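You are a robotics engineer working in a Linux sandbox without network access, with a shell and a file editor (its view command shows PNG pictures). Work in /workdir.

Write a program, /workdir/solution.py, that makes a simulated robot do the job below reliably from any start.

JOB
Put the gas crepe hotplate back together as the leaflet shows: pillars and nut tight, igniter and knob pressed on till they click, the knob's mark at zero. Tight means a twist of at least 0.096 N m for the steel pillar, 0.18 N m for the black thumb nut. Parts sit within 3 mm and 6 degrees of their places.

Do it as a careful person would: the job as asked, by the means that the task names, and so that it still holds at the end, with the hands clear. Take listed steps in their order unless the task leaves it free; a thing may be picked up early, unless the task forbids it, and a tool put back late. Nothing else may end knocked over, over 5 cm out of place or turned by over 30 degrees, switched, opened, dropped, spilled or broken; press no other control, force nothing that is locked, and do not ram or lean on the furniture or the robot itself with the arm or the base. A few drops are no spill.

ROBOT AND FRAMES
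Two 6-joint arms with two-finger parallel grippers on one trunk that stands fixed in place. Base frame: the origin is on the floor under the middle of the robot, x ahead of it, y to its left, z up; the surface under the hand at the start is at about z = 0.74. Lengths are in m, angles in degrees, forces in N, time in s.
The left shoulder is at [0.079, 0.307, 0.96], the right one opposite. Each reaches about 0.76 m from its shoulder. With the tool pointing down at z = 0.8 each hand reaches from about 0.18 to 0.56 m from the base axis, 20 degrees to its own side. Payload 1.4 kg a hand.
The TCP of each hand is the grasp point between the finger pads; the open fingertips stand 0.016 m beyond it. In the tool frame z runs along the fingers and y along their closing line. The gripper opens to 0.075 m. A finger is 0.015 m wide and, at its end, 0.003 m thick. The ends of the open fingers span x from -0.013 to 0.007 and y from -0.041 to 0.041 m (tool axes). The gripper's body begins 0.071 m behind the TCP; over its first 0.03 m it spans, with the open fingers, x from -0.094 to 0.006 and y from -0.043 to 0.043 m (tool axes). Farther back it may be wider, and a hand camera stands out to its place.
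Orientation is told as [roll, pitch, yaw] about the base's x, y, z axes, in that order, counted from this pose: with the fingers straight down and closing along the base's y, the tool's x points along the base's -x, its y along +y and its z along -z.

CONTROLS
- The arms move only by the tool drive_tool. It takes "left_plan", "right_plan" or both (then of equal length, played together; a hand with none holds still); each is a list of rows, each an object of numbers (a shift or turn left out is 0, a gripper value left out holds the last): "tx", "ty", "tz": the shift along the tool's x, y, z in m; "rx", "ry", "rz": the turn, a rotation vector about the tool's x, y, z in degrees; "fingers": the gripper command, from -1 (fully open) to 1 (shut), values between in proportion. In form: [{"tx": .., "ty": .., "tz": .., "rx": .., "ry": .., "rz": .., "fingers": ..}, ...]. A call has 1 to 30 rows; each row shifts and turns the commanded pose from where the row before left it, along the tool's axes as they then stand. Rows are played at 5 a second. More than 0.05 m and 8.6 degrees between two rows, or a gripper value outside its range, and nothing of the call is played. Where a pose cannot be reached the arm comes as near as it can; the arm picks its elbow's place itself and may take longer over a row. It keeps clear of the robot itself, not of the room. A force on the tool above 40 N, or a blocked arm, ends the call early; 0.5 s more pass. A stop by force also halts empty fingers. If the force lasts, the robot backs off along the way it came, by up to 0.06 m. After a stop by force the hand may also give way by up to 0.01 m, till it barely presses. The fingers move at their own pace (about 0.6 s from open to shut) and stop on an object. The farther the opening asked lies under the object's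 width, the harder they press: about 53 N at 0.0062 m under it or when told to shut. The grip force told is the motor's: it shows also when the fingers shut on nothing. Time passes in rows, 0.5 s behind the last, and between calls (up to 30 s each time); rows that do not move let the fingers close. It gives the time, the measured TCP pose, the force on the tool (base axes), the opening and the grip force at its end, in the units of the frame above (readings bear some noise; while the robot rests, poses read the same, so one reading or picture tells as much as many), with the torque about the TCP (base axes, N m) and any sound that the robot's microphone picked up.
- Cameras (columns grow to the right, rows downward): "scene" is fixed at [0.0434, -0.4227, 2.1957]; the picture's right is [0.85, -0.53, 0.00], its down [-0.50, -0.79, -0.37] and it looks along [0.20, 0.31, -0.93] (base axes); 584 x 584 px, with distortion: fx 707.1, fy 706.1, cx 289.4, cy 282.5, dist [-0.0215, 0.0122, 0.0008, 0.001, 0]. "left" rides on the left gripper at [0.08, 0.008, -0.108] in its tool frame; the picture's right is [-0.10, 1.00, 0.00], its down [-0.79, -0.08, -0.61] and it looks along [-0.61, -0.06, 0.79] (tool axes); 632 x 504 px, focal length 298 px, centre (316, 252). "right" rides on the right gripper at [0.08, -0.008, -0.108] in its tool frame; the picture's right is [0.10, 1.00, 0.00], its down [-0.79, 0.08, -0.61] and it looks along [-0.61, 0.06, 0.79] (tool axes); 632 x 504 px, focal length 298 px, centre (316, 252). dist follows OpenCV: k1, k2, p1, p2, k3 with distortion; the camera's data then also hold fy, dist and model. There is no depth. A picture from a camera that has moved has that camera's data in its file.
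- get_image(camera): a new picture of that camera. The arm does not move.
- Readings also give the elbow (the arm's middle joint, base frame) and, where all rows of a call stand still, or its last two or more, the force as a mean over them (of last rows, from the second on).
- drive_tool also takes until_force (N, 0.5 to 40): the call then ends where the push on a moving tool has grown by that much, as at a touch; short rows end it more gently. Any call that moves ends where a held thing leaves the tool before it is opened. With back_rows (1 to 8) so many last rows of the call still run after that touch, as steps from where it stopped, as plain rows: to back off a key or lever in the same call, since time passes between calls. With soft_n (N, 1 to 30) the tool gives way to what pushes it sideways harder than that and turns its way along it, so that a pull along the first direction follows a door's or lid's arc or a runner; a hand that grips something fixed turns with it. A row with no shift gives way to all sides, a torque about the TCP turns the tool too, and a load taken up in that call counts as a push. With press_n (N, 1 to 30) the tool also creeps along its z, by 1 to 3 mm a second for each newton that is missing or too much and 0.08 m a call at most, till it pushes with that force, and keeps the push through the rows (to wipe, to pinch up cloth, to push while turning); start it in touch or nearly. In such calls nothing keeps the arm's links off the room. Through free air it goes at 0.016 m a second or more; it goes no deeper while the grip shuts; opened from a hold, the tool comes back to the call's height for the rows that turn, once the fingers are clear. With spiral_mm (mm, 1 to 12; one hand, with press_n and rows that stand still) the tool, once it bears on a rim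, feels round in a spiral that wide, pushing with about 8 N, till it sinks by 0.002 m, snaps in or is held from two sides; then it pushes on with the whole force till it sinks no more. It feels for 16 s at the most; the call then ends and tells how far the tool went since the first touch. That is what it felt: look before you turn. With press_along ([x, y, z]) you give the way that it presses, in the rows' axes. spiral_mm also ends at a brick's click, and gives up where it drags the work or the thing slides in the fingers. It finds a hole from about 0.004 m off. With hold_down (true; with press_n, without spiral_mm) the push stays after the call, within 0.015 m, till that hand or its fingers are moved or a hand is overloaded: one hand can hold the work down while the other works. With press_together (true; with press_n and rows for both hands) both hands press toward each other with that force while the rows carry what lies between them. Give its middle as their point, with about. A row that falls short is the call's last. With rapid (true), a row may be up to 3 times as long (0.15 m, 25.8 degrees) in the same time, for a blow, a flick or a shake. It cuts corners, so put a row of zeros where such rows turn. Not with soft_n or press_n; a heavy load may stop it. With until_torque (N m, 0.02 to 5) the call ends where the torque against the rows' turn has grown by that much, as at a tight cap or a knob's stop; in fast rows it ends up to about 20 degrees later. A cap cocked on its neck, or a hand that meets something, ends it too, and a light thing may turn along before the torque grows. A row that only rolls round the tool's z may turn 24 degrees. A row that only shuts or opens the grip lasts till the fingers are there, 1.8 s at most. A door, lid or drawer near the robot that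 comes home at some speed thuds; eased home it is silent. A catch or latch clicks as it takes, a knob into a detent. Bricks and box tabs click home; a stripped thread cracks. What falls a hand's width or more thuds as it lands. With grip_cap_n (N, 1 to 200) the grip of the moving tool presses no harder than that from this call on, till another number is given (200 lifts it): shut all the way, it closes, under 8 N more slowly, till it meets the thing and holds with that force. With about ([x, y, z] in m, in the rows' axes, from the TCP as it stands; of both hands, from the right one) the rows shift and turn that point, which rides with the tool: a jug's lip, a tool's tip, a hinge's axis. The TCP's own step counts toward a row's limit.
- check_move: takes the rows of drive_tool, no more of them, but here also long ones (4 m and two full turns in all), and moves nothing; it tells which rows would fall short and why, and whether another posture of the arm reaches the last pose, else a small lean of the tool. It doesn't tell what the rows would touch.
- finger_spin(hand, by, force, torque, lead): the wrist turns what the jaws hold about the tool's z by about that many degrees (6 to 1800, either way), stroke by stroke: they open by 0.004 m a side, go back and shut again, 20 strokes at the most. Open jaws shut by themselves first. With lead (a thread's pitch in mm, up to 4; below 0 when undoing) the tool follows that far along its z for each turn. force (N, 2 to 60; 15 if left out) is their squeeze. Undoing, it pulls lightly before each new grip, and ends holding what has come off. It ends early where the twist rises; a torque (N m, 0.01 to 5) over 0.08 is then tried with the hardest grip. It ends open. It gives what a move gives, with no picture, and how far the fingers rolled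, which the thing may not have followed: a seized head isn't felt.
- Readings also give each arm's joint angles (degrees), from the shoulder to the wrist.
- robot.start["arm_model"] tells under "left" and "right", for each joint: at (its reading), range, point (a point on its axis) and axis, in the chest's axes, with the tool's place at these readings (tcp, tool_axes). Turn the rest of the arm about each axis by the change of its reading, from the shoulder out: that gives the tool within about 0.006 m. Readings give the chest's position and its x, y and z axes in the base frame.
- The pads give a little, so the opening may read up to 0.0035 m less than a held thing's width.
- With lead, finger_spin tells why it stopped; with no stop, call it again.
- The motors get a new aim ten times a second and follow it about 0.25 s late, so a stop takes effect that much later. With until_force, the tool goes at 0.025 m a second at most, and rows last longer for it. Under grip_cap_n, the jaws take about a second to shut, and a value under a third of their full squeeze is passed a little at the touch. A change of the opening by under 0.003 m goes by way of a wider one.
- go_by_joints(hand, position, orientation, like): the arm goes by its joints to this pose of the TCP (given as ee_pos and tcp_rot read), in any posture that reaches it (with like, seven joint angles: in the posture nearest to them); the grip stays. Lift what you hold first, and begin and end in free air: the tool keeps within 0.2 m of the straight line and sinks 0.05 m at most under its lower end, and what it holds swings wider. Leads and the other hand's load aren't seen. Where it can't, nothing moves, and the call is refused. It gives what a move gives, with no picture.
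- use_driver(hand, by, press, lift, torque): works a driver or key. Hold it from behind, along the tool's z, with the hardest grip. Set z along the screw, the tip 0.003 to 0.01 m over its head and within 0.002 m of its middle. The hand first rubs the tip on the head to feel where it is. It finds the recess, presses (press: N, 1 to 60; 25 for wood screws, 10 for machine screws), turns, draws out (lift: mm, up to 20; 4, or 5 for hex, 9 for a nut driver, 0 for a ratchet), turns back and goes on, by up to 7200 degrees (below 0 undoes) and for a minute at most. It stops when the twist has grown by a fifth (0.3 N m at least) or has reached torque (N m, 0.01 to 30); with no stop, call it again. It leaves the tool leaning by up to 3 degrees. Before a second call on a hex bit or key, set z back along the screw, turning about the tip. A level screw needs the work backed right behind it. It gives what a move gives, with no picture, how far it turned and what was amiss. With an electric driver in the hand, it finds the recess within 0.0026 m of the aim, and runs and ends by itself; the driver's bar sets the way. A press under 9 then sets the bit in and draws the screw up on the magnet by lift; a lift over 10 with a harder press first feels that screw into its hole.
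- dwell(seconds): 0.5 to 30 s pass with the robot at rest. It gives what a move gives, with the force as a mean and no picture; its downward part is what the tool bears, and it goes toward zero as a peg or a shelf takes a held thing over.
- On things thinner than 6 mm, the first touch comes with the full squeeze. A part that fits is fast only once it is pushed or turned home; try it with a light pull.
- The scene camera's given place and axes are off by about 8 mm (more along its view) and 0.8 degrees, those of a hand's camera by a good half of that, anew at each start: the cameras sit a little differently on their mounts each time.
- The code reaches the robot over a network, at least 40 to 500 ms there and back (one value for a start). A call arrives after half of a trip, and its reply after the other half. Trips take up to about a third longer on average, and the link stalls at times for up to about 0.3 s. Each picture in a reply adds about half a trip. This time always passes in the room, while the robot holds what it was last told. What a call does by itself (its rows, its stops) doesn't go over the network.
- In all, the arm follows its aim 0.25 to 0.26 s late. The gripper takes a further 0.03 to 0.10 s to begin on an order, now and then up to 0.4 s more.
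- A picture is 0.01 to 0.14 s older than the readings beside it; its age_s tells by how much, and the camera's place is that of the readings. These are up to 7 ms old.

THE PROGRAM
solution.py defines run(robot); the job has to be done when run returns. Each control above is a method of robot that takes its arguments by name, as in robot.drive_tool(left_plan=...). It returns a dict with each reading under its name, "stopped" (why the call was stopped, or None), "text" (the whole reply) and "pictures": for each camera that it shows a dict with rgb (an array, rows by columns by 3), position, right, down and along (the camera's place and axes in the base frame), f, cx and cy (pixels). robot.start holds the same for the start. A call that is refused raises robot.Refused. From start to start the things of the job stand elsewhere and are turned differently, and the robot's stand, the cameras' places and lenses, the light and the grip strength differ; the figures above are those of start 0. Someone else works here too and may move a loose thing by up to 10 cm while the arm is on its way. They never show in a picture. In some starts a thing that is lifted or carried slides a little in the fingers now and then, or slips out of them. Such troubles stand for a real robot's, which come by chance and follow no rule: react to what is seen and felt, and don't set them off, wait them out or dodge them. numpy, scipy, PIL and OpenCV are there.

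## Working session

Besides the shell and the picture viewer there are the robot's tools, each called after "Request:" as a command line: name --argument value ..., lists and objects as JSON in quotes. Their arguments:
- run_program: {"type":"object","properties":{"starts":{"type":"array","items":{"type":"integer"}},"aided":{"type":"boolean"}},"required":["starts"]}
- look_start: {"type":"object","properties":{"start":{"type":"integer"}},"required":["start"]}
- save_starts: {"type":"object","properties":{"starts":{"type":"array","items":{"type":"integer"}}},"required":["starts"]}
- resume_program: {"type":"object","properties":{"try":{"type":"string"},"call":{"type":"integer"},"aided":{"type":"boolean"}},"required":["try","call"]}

Start 0 reads:
time_s: 0.0
left_ee_pos: [0.291, 0.4139, 0.9762]
left_tcp_rot: [0.9, 0.4, 0.1]
left_wrist_force: [-1.2, -0.2, 0.2]
left_moment: [-0.03, 0.0, -0.02]
left_width: 0.0754
left_gripper_force: 0.0
left_joint angles: [-21.9, 5.6, 0.0, 99.6, 74.8, 90.9, -21.8]
left_elbow: [0.1032, 0.3149, 1.2224]
right_ee_pos: [0.3214, -0.2291, 0.9777]
right_tcp_rot: [0.4, -0.1, 0.0]
right_wrist_force: [0.4, 0.4, 0.1]
right_moment: [0.0, 0.01, 0.02]
right_width: 0.0751
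right_gripper_force: 0.2
right_joint angles: [12.9, 8.9, 0.0, 95.5, 75.4, 89.7, 12.9]
right_elbow: [0.1191, -0.2847, 1.2218]
chest position: [0.0001, -0.0001, 0.9598]
chest axes: [[1.0, 0.0, 0.0], [0.0, 1.0, 0.0], [0.0, 0.0, 1.0]]
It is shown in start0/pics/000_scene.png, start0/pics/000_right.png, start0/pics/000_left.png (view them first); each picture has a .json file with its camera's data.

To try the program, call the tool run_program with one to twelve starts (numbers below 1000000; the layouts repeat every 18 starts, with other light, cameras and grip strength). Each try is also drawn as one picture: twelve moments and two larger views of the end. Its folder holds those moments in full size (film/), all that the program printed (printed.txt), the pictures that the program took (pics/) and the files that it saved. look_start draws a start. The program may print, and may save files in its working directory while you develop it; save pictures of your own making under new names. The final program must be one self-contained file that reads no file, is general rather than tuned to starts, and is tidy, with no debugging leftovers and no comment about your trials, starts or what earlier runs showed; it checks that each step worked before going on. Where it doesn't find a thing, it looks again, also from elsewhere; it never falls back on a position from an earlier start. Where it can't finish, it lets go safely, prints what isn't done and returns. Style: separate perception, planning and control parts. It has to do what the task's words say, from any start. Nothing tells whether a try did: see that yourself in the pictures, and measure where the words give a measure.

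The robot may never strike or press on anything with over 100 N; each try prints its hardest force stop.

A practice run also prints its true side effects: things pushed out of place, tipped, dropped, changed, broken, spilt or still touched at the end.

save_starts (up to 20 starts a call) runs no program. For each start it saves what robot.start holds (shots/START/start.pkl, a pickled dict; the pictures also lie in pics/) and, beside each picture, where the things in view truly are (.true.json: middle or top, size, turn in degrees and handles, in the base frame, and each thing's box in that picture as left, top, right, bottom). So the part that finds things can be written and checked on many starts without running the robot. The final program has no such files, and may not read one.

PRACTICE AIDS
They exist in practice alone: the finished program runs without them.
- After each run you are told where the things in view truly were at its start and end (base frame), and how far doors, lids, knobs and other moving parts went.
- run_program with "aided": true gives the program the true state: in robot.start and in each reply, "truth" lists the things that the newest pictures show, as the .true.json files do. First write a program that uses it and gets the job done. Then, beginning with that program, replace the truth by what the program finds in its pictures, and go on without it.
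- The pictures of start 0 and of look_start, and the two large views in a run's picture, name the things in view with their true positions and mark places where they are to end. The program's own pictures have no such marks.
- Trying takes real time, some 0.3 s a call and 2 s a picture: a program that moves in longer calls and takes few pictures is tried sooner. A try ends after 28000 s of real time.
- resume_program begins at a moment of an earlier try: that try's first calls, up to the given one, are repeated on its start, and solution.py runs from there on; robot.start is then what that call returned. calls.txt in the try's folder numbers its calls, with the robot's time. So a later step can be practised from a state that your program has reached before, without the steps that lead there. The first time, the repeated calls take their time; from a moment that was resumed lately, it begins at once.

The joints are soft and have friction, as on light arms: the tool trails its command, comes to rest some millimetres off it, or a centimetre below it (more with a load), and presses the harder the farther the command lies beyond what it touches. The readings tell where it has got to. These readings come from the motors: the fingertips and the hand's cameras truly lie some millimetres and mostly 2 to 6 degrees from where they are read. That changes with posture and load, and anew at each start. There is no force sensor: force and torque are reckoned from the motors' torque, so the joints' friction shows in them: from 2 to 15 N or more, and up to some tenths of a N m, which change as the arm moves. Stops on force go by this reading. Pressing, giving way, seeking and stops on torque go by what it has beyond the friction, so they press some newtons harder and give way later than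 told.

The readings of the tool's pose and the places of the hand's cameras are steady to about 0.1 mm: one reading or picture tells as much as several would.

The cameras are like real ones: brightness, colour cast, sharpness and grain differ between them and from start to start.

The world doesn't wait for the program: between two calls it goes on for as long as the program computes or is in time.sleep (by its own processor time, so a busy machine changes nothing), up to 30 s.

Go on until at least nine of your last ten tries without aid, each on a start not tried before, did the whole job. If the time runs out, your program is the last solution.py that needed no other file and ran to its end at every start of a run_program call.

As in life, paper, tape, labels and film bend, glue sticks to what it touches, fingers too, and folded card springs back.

```bash
cd /workdir; ls -laR . | head -50; cat start0/pics/*.json; nproc; free -g; python3 -c "import cv2, numpy, scipy; print(cv2.__version__, numpy.__version__, scipy.__version__)"; pip list 2>/dev/null
```

```text
.:
total 16
drwxr-xr-x  4 agent agent 4096 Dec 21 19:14 .
drwxr-xr-x 22 root  root  4096 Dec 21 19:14 ..
drwxr-xr-x  2 agent agent 4096 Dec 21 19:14 pics
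drwxr-xr-x  3 agent agent 4096 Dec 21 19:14 start0

./pics:
total 8
drwxr-xr-x 2 agent agent 4096 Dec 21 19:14 .
drwxr-xr-x 4 agent agent 4096 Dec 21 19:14 ..

./start0:
total 12
drwxr-xr-x 3 agent agent 4096 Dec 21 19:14 .
drwxr-xr-x 4 agent agent 4096 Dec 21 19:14 ..
drwxr-xr-x 2 agent agent 4096 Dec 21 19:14 pics

./start0/pics:
total 1268
drwxr-xr-x 2 agent agent   4096 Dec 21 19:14 .
drwxr-xr-x 3 agent agent   4096 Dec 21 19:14 ..
-rw-r--r-- 1 agent agent    195 Jan  1  1970 000_left.json
-rw-r--r-- 1 agent agent 377139 Jan  1  1970 000_left.png
-rw-r--r-- 1 agent agent    198 Jan  1  1970 000_right.json
-rw-r--r-- 1 agent agent 409334 Jan  1  1970 000_right.png
-rw-r--r-- 1 agent agent    275 Jan  1  1970 000_scene.json
-rw-r--r-- 1 agent agent 484432 Jan  1  1970 000_scene.png
{"position": [0.2119, 0.4203, 1.085], "right": [0.0956, 0.9953, 0.0147], "down": [0.7916, -0.085, 0.605], "along": [0.6035, -0.0462, -0.796], "f": 297.5, "cx": 316.0, "cy": 252.0, "age_s": 0.116}{"position": [0.2414, -0.2378, 1.086], "right": [-0.0971, 0.9952, 0.0069], "down": [0.7858, 0.0724, 0.6142], "along": [0.6108, 0.0651, -0.7891], "f": 297.5, "cx": 316.0, "cy": 252.0, "age_s": 0.101}{"position": [0.0434, -0.4227, 2.1957], "right": [0.8459, -0.5333, 0.0], "down": [-0.4955, -0.786, -0.3697], "along": [0.1972, 0.3127, -0.9292], "f": 707.1, "cx": 289.4, "cy": 282.5, "fy": 706.1, "dist": [-0.0215, 0.0122, 0.0008, 0.001, 0], "model": "radial", "age_s": 0.102}2
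               total        used        free      shared  buff/cache   available
Mem:               3           0           3           0           0           3
Swap:              0           0           0
4.12.0 2.3.5 1.16.1
```

View /workdir/start0/pics/000_scene.png

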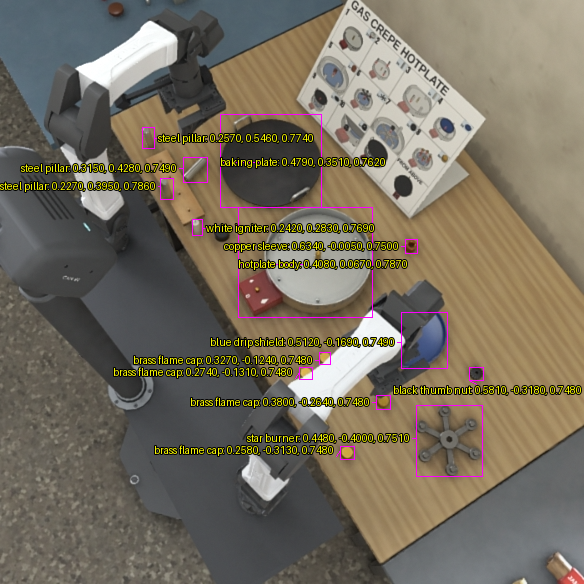

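View /workdir/start0/pics/000_right.png

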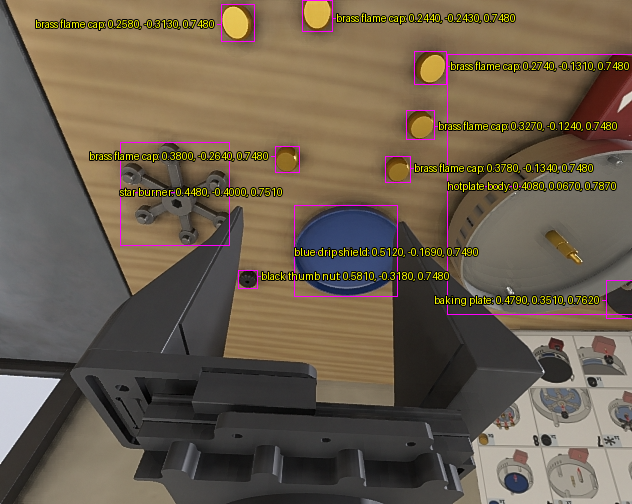

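View /workdir/start0/pics/000_left.png

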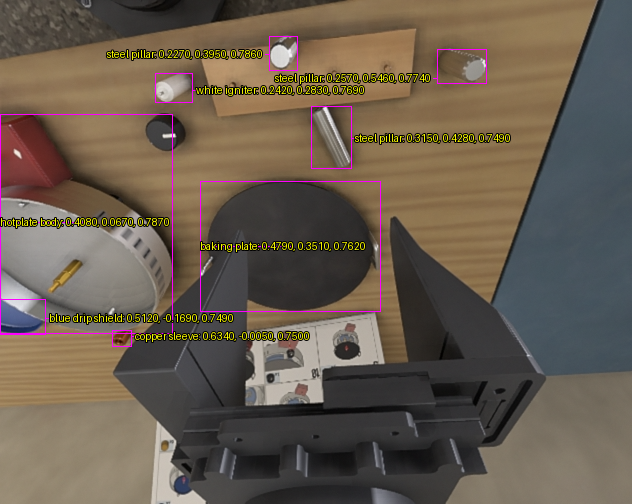

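Request:
save_starts --starts '[0,1,2,3,4,5,6,7,8,9,10,11,12,13,14,15,16,17]'

```text
shots/0: start.pkl, pics/000_scene.true.json, pics/000_right.true.json, pics/000_left.true.json
shots/1: start.pkl, pics/000_scene.true.json, pics/000_right.true.json, pics/000_left.true.json
shots/2: start.pkl, pics/000_scene.true.json, pics/000_right.true.json, pics/000_left.true.json
shots/3: start.pkl, pics/000_scene.true.json, pics/000_right.true.json, pics/000_left.true.json
shots/4: start.pkl, pics/000_scene.true.json, pics/000_right.true.json, pics/000_left.true.json
shots/5: start.pkl, pics/000_scene.true.json, pics/000_right.true.json, pics/000_left.true.json
shots/6: start.pkl, pics/000_scene.true.json, pics/000_right.true.json, pics/000_left.true.json
shots/7: start.pkl, pics/000_scene.true.json, pics/000_right.true.json, pics/000_left.true.json
shots/8: start.pkl, pics/000_scene.true.json, pics/000_right.true.json, pics/000_left.true.json
shots/9: start.pkl, pics/000_scene.true.json, pics/000_right.true.json, pics/000_left.true.json
shots/10: start.pkl, pics/000_scene.true.json, pics/000_right.true.json, pics/000_left.true.json
shots/11: start.pkl, pics/000_scene.true.json, pics/000_right.true.json, pics/000_left.true.json
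shots/12: start.pkl, pics/000_scene.true.json, pics/000_right.true.json, pics/000_left.true.json
shots/13: start.pkl, pics/000_scene.true.json, pics/000_right.true.json, pics/000_left.true.json
shots/14: start.pkl, pics/000_scene.true.json, pics/000_right.true.json, pics/000_left.true.json
shots/15: start.pkl, pics/000_scene.true.json, pics/000_right.true.json, pics/000_left.true.json
shots/16: start.pkl, pics/000_scene.true.json, pics/000_right.true.json, pics/000_left.true.json
shots/17: start.pkl, pics/000_scene.true.json, pics/000_right.true.json, pics/000_left.true.json
```

Request:
look_start --start 1

```text
time_s: 0.0
left_ee_pos: [0.3196, 0.2369, 0.978]
left_tcp_rot: [-0.7, -1.5, 0.1]
left_wrist_force: [0.3, 0.2, 0.5]
left_moment: [-0.02, 0.01, -0.02]
left_width: 0.0749
left_gripper_force: 0.0
left_joint angles: [11.5, 6.8, 0.0, 97.6, 74.0, 89.6, 11.6]
left_elbow: [0.1108, 0.2915, 1.2198]
right_ee_pos: [0.2678, -0.0585, 0.9773]
right_tcp_rot: [0.2, -0.4, 0.2]
right_wrist_force: [-0.1, 0.5, 0.7]
right_moment: [-0.02, -0.02, 0.0]
right_width: 0.0752
right_gripper_force: 0.1
right_joint angles: [43.9, 16.5, 0.0, 86.2, 76.9, 90.2, 43.7]
right_elbow: [0.1287, -0.2355, 1.2148]
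chest position: [-0.0001, -0.0, 0.9599]
chest axes: [[1.0, 0.0004, 0.0], [-0.0004, 1.0, 0.0], [0.0, 0.0, 1.0]]
pictures: runs/002_start1/pics/000_scene.png, runs/002_start1/pics/000_right.png, runs/002_start1/pics/000_left.png
```

```bash
cd /workdir; ls -R shots/0 runs; cat shots/0/pics/000_scene.true.json; echo; python3 -c "
import pickle
d=pickle.load(open('shots/0/start.pkl','rb'))
for k,v in d.items():
    if k!='pictures': print(k, ':', v)
for k,v in d['pictures'].items(): print(k, {a:(b if a!='rgb' else b.shape) for a,b in v.items()})
"
```

```text
runs:
002_start1

runs/002_start1:
pics

runs/002_start1/pics:
000_left.json
000_left.png
000_right.json
000_right.png
000_scene.json
000_scene.png

shots/0:
pics
start.pkl

shots/0/pics:
000_left.json
000_left.png
000_left.true.json
000_right.json
000_right.png
000_right.true.json
000_scene.json
000_scene.png
000_scene.true.json
{"time_s": 0.0, "things": [{"name": "hotplate body", "centre": [0.408, 0.067, 0.787], "size": [0.232, 0.32, 0.094], "yaw": -92.0, "tilt": 0, "foot_top_z": [0.74, 0.834], "box": [238, 207, 372, 317]}, {"name": "blue drip shield", "centre": [0.512, -0.169, 0.749], "size": [0.16, 0.156, 0.018], "yaw": -88.0, "tilt": 0, "foot_top_z": [0.74, 0.758], "box": [401, 312, 447, 368]}, {"name": "copper sleeve", "centre": [0.634, -0.005, 0.75], "size": [0.025, 0.024, 0.02], "yaw": 78.0, "tilt": 0, "foot_top_z": [0.74, 0.76], "box": [405, 239, 417, 253]}, {"name": "star burner", "centre": [0.448, -0.4, 0.751], "size": [0.142, 0.126, 0.021], "yaw": -59.0, "tilt": 0, "foot_top_z": [0.74, 0.761], "box": [416, 405, 482, 476]}, {"name": "brass flame cap", "centre": [0.327, -0.124, 0.748], "size": [0.026, 0.026, 0.017], "yaw": -176.0, "tilt": 0, "foot_top_z": [0.74, 0.757], "box": [319, 352, 330, 364]}, {"name":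 "brass flame cap", "centre": [0.38, -0.264, 0.748], "size": [0.026, 0.026, 0.017], "yaw": -52.0, "tilt": 0, "foot_top_z": [0.74, 0.757], "box": [376, 395, 390, 409]}, {"name": "brass flame cap", "centre": [0.258, -0.313, 0.748], "size": [0.026, 0.026, 0.017], "yaw": -155.0, "tilt": 0, "foot_top_z": [0.74, 0.757], "box": [340, 446, 354, 459]}, {"name": "brass flame cap", "centre": [0.378, -0.134, 0.748], "size": [0.026, 0.026, 0.017], "yaw": 66.0, "tilt": 0, "foot_top_z": [0.74, 0.757]}, {"name": "brass flame cap", "centre": [0.244, -0.243, 0.748], "size": [0.026, 0.026, 0.017], "yaw": -178.0, "tilt": 0, "foot_top_z": [0.74, 0.757]}, {"name": "brass flame cap", "centre": [0.274, -0.131, 0.748], "size": [0.026, 0.026, 0.017], "yaw": 90.0, "tilt": 0, "foot_top_z": [0.74, 0.757], "box": [299, 367, 312, 379]}, {"name": "baking plate", "centre": [0.479, 0.351, 0.762], "size": [0.253, 0.24, 0.044], "yaw": -86.0, "tilt": 0, "foot_top_z": [0.74, 0.784], "box": [220, 114, 321, 207]}, {"name": "steel pillar", "centre": [0.257, 0.546, 0.774], "size": [0.018, 0.018, 0.068], "yaw": -48.0, "tilt": 0, "foot_top_z": [0.74, 0.808], "box": [142, 127, 154, 148]}, {"name": "steel pillar", "centre": [0.315, 0.428, 0.749], "size": [0.018, 0.018, 0.068], "yaw": 110.0, "tilt": 90, "foot_top_z": [0.738, 0.76], "box": [183, 157, 207, 182]}, {"name": "steel pillar", "centre": [0.227, 0.395, 0.786], "size": [0.018, 0.018, 0.068], "yaw": 112.0, "tilt": 0, "foot_top_z": [0.752, 0.82], "box": [160, 178, 173, 199]}, {"name": "white igniter", "centre": [0.242, 0.283, 0.769], "size": [0.016, 0.016, 0.059], "yaw": -87.0, "tilt": 0, "foot_top_z": [0.74, 0.799], "box": [192, 219, 202, 235]}, {"name": "black thumb nut", "centre": [0.581, -0.318, 0.748], "size": [0.028, 0.027, 0.016], "yaw": -3.0, "tilt": 0,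 "foot_top_z": [0.74, 0.756], "box": [469, 367, 483, 380]}]}
stopped : None
text : time_s: 0.0
left_ee_pos: [0.291, 0.4139, 0.9762]
left_tcp_rot: [0.9, 0.4, 0.1]
left_wrist_force: [-1.2, -0.2, 0.2]
left_moment: [-0.03, 0.0, -0.02]
left_width: 0.0754
left_gripper_force: 0.0
left_joint angles: [-21.9, 5.6, 0.0, 99.6, 74.8, 90.9, -21.8]
left_elbow: [0.1032, 0.3149, 1.2224]
right_ee_pos: [0.3214, -0.2291, 0.9777]
right_tcp_rot: [0.4, -0.1, 0.0]
right_wrist_force: [0.4, 0.4, 0.1]
right_moment: [0.0, 0.01, 0.02]
right_width: 0.0751
right_gripper_force: 0.2
right_joint angles: [12.9, 8.9, 0.0, 95.5, 75.4, 89.7, 12.9]
right_elbow: [0.1191, -0.2847, 1.2218]
chest position: [0.0001, -0.0001, 0.9598]
chest axes: [[1.0, 0.0, 0.0], [0.0, 1.0, 0.0], [0.0, 0.0, 1.0]]
time_s : 0.0
left_ee_pos : [0.291, 0.4139, 0.9762]
left_tcp_rot : [0.9, 0.4, 0.1]
left_wrist_force : [-1.2, -0.2, 0.2]
left_moment : [-0.03, 0.0, -0.02]
left_width : 0.0754
left_gripper_force : 0.0
left_joint angles : [-21.9, 5.6, 0.0, 99.6, 74.8, 90.9, -21.8]
left_elbow : [0.1032, 0.3149, 1.2224]
right_ee_pos : [0.3214, -0.2291, 0.9777]
right_tcp_rot : [0.4, -0.1, 0.0]
right_wrist_force : [0.4, 0.4, 0.1]
right_moment : [0.0, 0.01, 0.02]
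right_width : 0.0751
right_gripper_force : 0.2
right_joint angles : [12.9, 8.9, 0.0, 95.5, 75.4, 89.7, 12.9]
right_elbow : [0.1191, -0.2847, 1.2218]
chest position : [0.0001, -0.0001, 0.9598]
chest axes : [[1.0, 0.0, 0.0], [0.0, 1.0, 0.0], [0.0, 0.0, 1.0]]
arm_model : {'left': {'at': [-21.94, 5.61, 0.0, 99.63, 74.82, 90.95, -21.81], 'range': [[-148.0, 173.0], [-88.0, 118.0], [0.0, 0.0], [2.0, 175.0], [-88.0, 88.0], [2.0, 178.0], [-118.0, 118.0]], 'point': [[0.06, 0.3, -0.0409], [0.0786, 0.3074, 0.0], [0.0786, 0.3074, 0.0], [0.1025, 0.3171, 0.2627], [0.3364, 0.4113, 0.2562], [0.373, 0.4261, 0.1821], [0.3361, 0.4118, 0.1469]], 'axis': [[0.0, 0.0, -1.0], [-0.3736, 0.9276, 0.0], [0.0, 0.0, 0.0], [-0.3736, 0.9276, 0.0], [-0.3736, 0.9276, 0.0], [0.9276, 0.3736, -0.0012], [0.0073, -0.0149, 0.9999]], 'slides': [False, False, False, False, False, False, False], 'tcp': [0.2911, 0.4137, 0.0162], 'tool_axes': [[-1.0, -0.0022, 0.0073], [-0.0021, 0.9999, 0.0149], [-0.0073, 0.0149, -0.9999]]}, 'right': {'at': [12.87, 8.86, 0.0, 95.53, 75.42, 89.66, 12.88], 'range': [[-148.0, 173.0], [-88.0, 118.0], [0.0, 0.0], [2.0, 175.0], [-88.0, 88.0], [2.0, 178.0], [-118.0, 118.0]], 'point': [[0.06, -0.3, -0.0409], [0.0795, -0.2955, 0.0], [0.0795, -0.2955, 0.0], [0.1191, -0.2865, 0.2609], [0.365, -0.2303, 0.2581], [0.4038, -0.2214, 0.1842], [0.3653, -0.23, 0.1488]], 'axis': [[0.0, 0.0, 1.0], [-0.2228, 0.9749, 0.0], [0.0, 0.0, 0.0], [-0.2228, 0.9749, 0.0], [-0.2228, 0.9749, 0.0], [-0.9749, -0.2228, -0.0033], [0.0019, 0.0065, -1.0]], 'slides': [False, False, False, False, False, False, False], 'tcp': [0.3216, -0.2292, 0.0177], 'tool_axes': [[-1.0, 0.0002, -0.0019], [0.0002, 1.0, 0.0065], [0.0019, 0.0065, -1.0]]}}
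scene {'position': array([ 0.0434, -0.4227,  2.1957]), 'right': array([ 0.8459, -0.5333,  0.    ]), 'down': array([-0.4955, -0.786 , -0.3697]), 'along': array([ 0.1972,  0.3127, -0.9292]), 'f': 707.1, 'cx': 289.4, 'cy': 282.5, 'fy': 706.1, 'dist': array([-0.0215,  0.0122,  0.0008,  0.001 ,  0.    ]), 'model': 'radial', 'age_s': 0.102, 'rgb': (584, 584, 3)}
right {'position': array([ 0.2414, -0.2378,  1.086 ]), 'right': array([-0.0971,  0.9952,  0.0069]), 'down': array([0.7858, 0.0724, 0.6142]), 'along': array([ 0.6108,  0.0651, -0.7891]), 'f': 297.5, 'cx': 316.0, 'cy': 252.0, 'age_s': 0.101, 'rgb': (504, 632, 3)}
left {'position': array([0.2119, 0.4203, 1.085 ]), 'right': array([0.0956, 0.9953, 0.0147]), 'down': array([ 0.7916, -0.085 ,  0.605 ]), 'along': array([ 0.6035, -0.0462, -0.796 ]), 'f': 297.5, 'cx': 316.0, 'cy': 252.0, 'age_s': 0.116, 'rgb': (504, 632, 3)}
```

View /workdir/runs/002_start1/pics/000_scene.png

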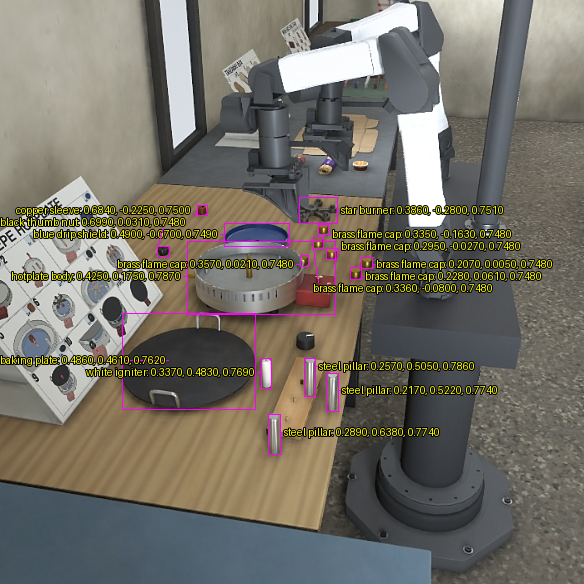

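```bash
cd /workdir; mkdir -p view; python3 -c "
import pickle, numpy as np, cv2
ims=[]
for s in range(18):
    d=pickle.load(open(f'shots/{s}/start.pkl','rb'))
    p=d['pictures']['scene']
    print(s, p['position'], p['along'], p['f'], p['rgb'].shape, d['left_ee_pos'], d['right_ee_pos'], d['pictures']['left']['f'], d['pictures']['left']['rgb'].shape, d['pictures']['right']['f'], d['pictures']['left'].get('dist'))
    im=cv2.resize(p['rgb'],(584,584)).copy()
    cv2.putText(im,str(s),(5,25),0,1,(255,0,0),2)
    ims.append(im)
for k in range(3):
    m=np.vstack([np.hstack(ims[k*6:k*6+3]),np.hstack(ims[k*6+3:k*6+6])])
    cv2.imwrite(f'view/m{k}.png',m[...,::-1])
"
```

```text
0 [ 0.0434 -0.4227  2.1957] [ 0.1972  0.3127 -0.9292] 707.1 (584, 584, 3) [0.291, 0.4139, 0.9762] [0.3214, -0.2291, 0.9777] 297.5 (504, 632, 3) 297.5 None
1 [0.1143 1.3609 1.4542] [ 0.1782 -0.8536 -0.4895] 656.9 (584, 584, 3) [0.3196, 0.2369, 0.978] [0.2678, -0.0585, 0.9773] 297.5 (504, 632, 3) 297.5 None
2 [ 0.208  -1.017   1.1484] [ 0.3499  0.8838 -0.3105] 620.7 (584, 584, 3) [0.2966, 0.4077, 0.975] [0.2875, -0.2711, 1.0307] 297.5 (504, 632, 3) 297.5 None
3 [-0.1786  1.0877  1.293 ] [ 0.5121 -0.7843 -0.3502] 622.6 (584, 584, 3) [0.2638, 0.07, 0.9779] [0.3233, -0.2266, 0.978] 297.5 (504, 632, 3) 297.5 None
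4 [-0.414  -1.0386  1.3931] [ 0.641   0.6558 -0.3989] 731.5 (584, 584, 3) [0.3028, 0.3845, 0.9759] [0.2901, -0.2675, 0.9776] 297.5 (504, 632, 3) 297.5 None
5 [-0.0917  1.2165  1.6907] [ 0.3077 -0.7401 -0.598 ] 781.5 (584, 584, 3) [0.3194, 0.0974, 0.9781] [0.3104, -0.125, 0.978] 297.5 (504, 632, 3) 297.5 None
6 [0.2442 1.4284 1.4603] [ 0.1081 -0.8849 -0.4532] 694.3 (584, 584, 3) [0.2404, 0.4873, 0.9769] [0.2649, -0.0693, 1.0139] 297.5 (504, 632, 3) 297.5 None
7 [0.0325 0.9144 1.303 ] [ 0.398  -0.7789 -0.4847] 605.3 (584, 584, 3) [0.3099, 0.1267, 0.9778] [0.3179, -0.1044, 0.9777] 297.5 (504, 632, 3) 297.5 None
8 [ 0.2462 -0.9066  1.1196] [ 0.2942  0.907  -0.3013] 509.2 (584, 584, 3) [0.2813, 0.4323, 0.9758] [0.3363, -0.2069, 0.9774] 297.5 (504, 632, 3) 297.5 None
9 [0.2385 0.1573 1.8775] [ 0.2419 -0.1499 -0.9586] 509.7 (584, 584, 3) [0.3048, 0.3799, 0.974] [0.3089, -0.2464, 0.9777] 297.5 (504, 632, 3) 297.5 None
10 [-0.5053 -1.3183  1.6297] [ 0.5485  0.7021 -0.4541] 781.5 (584, 584, 3) [0.2961, 0.4052, 0.9761] [0.3282, -0.2189, 0.9775] 297.5 (504, 632, 3) 297.5 None
11 [0.0849 1.2345 1.4145] [ 0.2524 -0.8579 -0.4476] 713.9 (584, 584, 3) [0.3136, 0.1133, 0.978] [0.3076, -0.1386, 0.9794] 297.5 (504, 632, 3) 297.5 None
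12 [-0.1549  1.062   1.2968] [ 0.4883 -0.757  -0.4342] 543.6 (584, 584, 3) [0.3147, 0.2334, 0.9773] [0.3203, -0.0946, 0.9773] 297.5 (504, 632, 3) 297.5 None
13 [ 0.1406 -1.1069  1.2636] [ 0.4362  0.7987 -0.4146] 612.8 (584, 584, 3) [0.2742, 0.0105, 0.9783] [0.3404, -0.3366, 0.9775] 297.5 (504, 632, 3) 297.5 None
14 [-0.0144 -0.9243  1.146 ] [ 0.3949  0.8619 -0.3182] 521.9 (584, 584, 3) [0.3123, 0.1173, 0.978] [0.3, -0.1461, 1.0218] 297.5 (504, 632, 3) 297.5 None
15 [0.1538 1.2606 1.3962] [ 0.258  -0.8667 -0.4269] 781.5 (584, 584, 3) [0.2639, 0.0612, 0.9974] [0.3506, -0.2774, 0.9776] 297.5 (504, 632, 3) 297.5 None
16 [0.0906 0.9937 1.3203] [ 0.4244 -0.7533 -0.5025] 601.0 (584, 584, 3) [0.2922, 0.1645, 1.0127] [0.2733, -0.4456, 1.0045] 297.5 (504, 632, 3) 297.5 None
17 [0.2234 1.1469 1.467 ] [ 0.2106 -0.8472 -0.4878] 682.2 (584, 584, 3) [0.3083, 0.369, 0.9753] [0.289, -0.2702, 0.9778] 297.5 (504, 632, 3) 297.5 None
```

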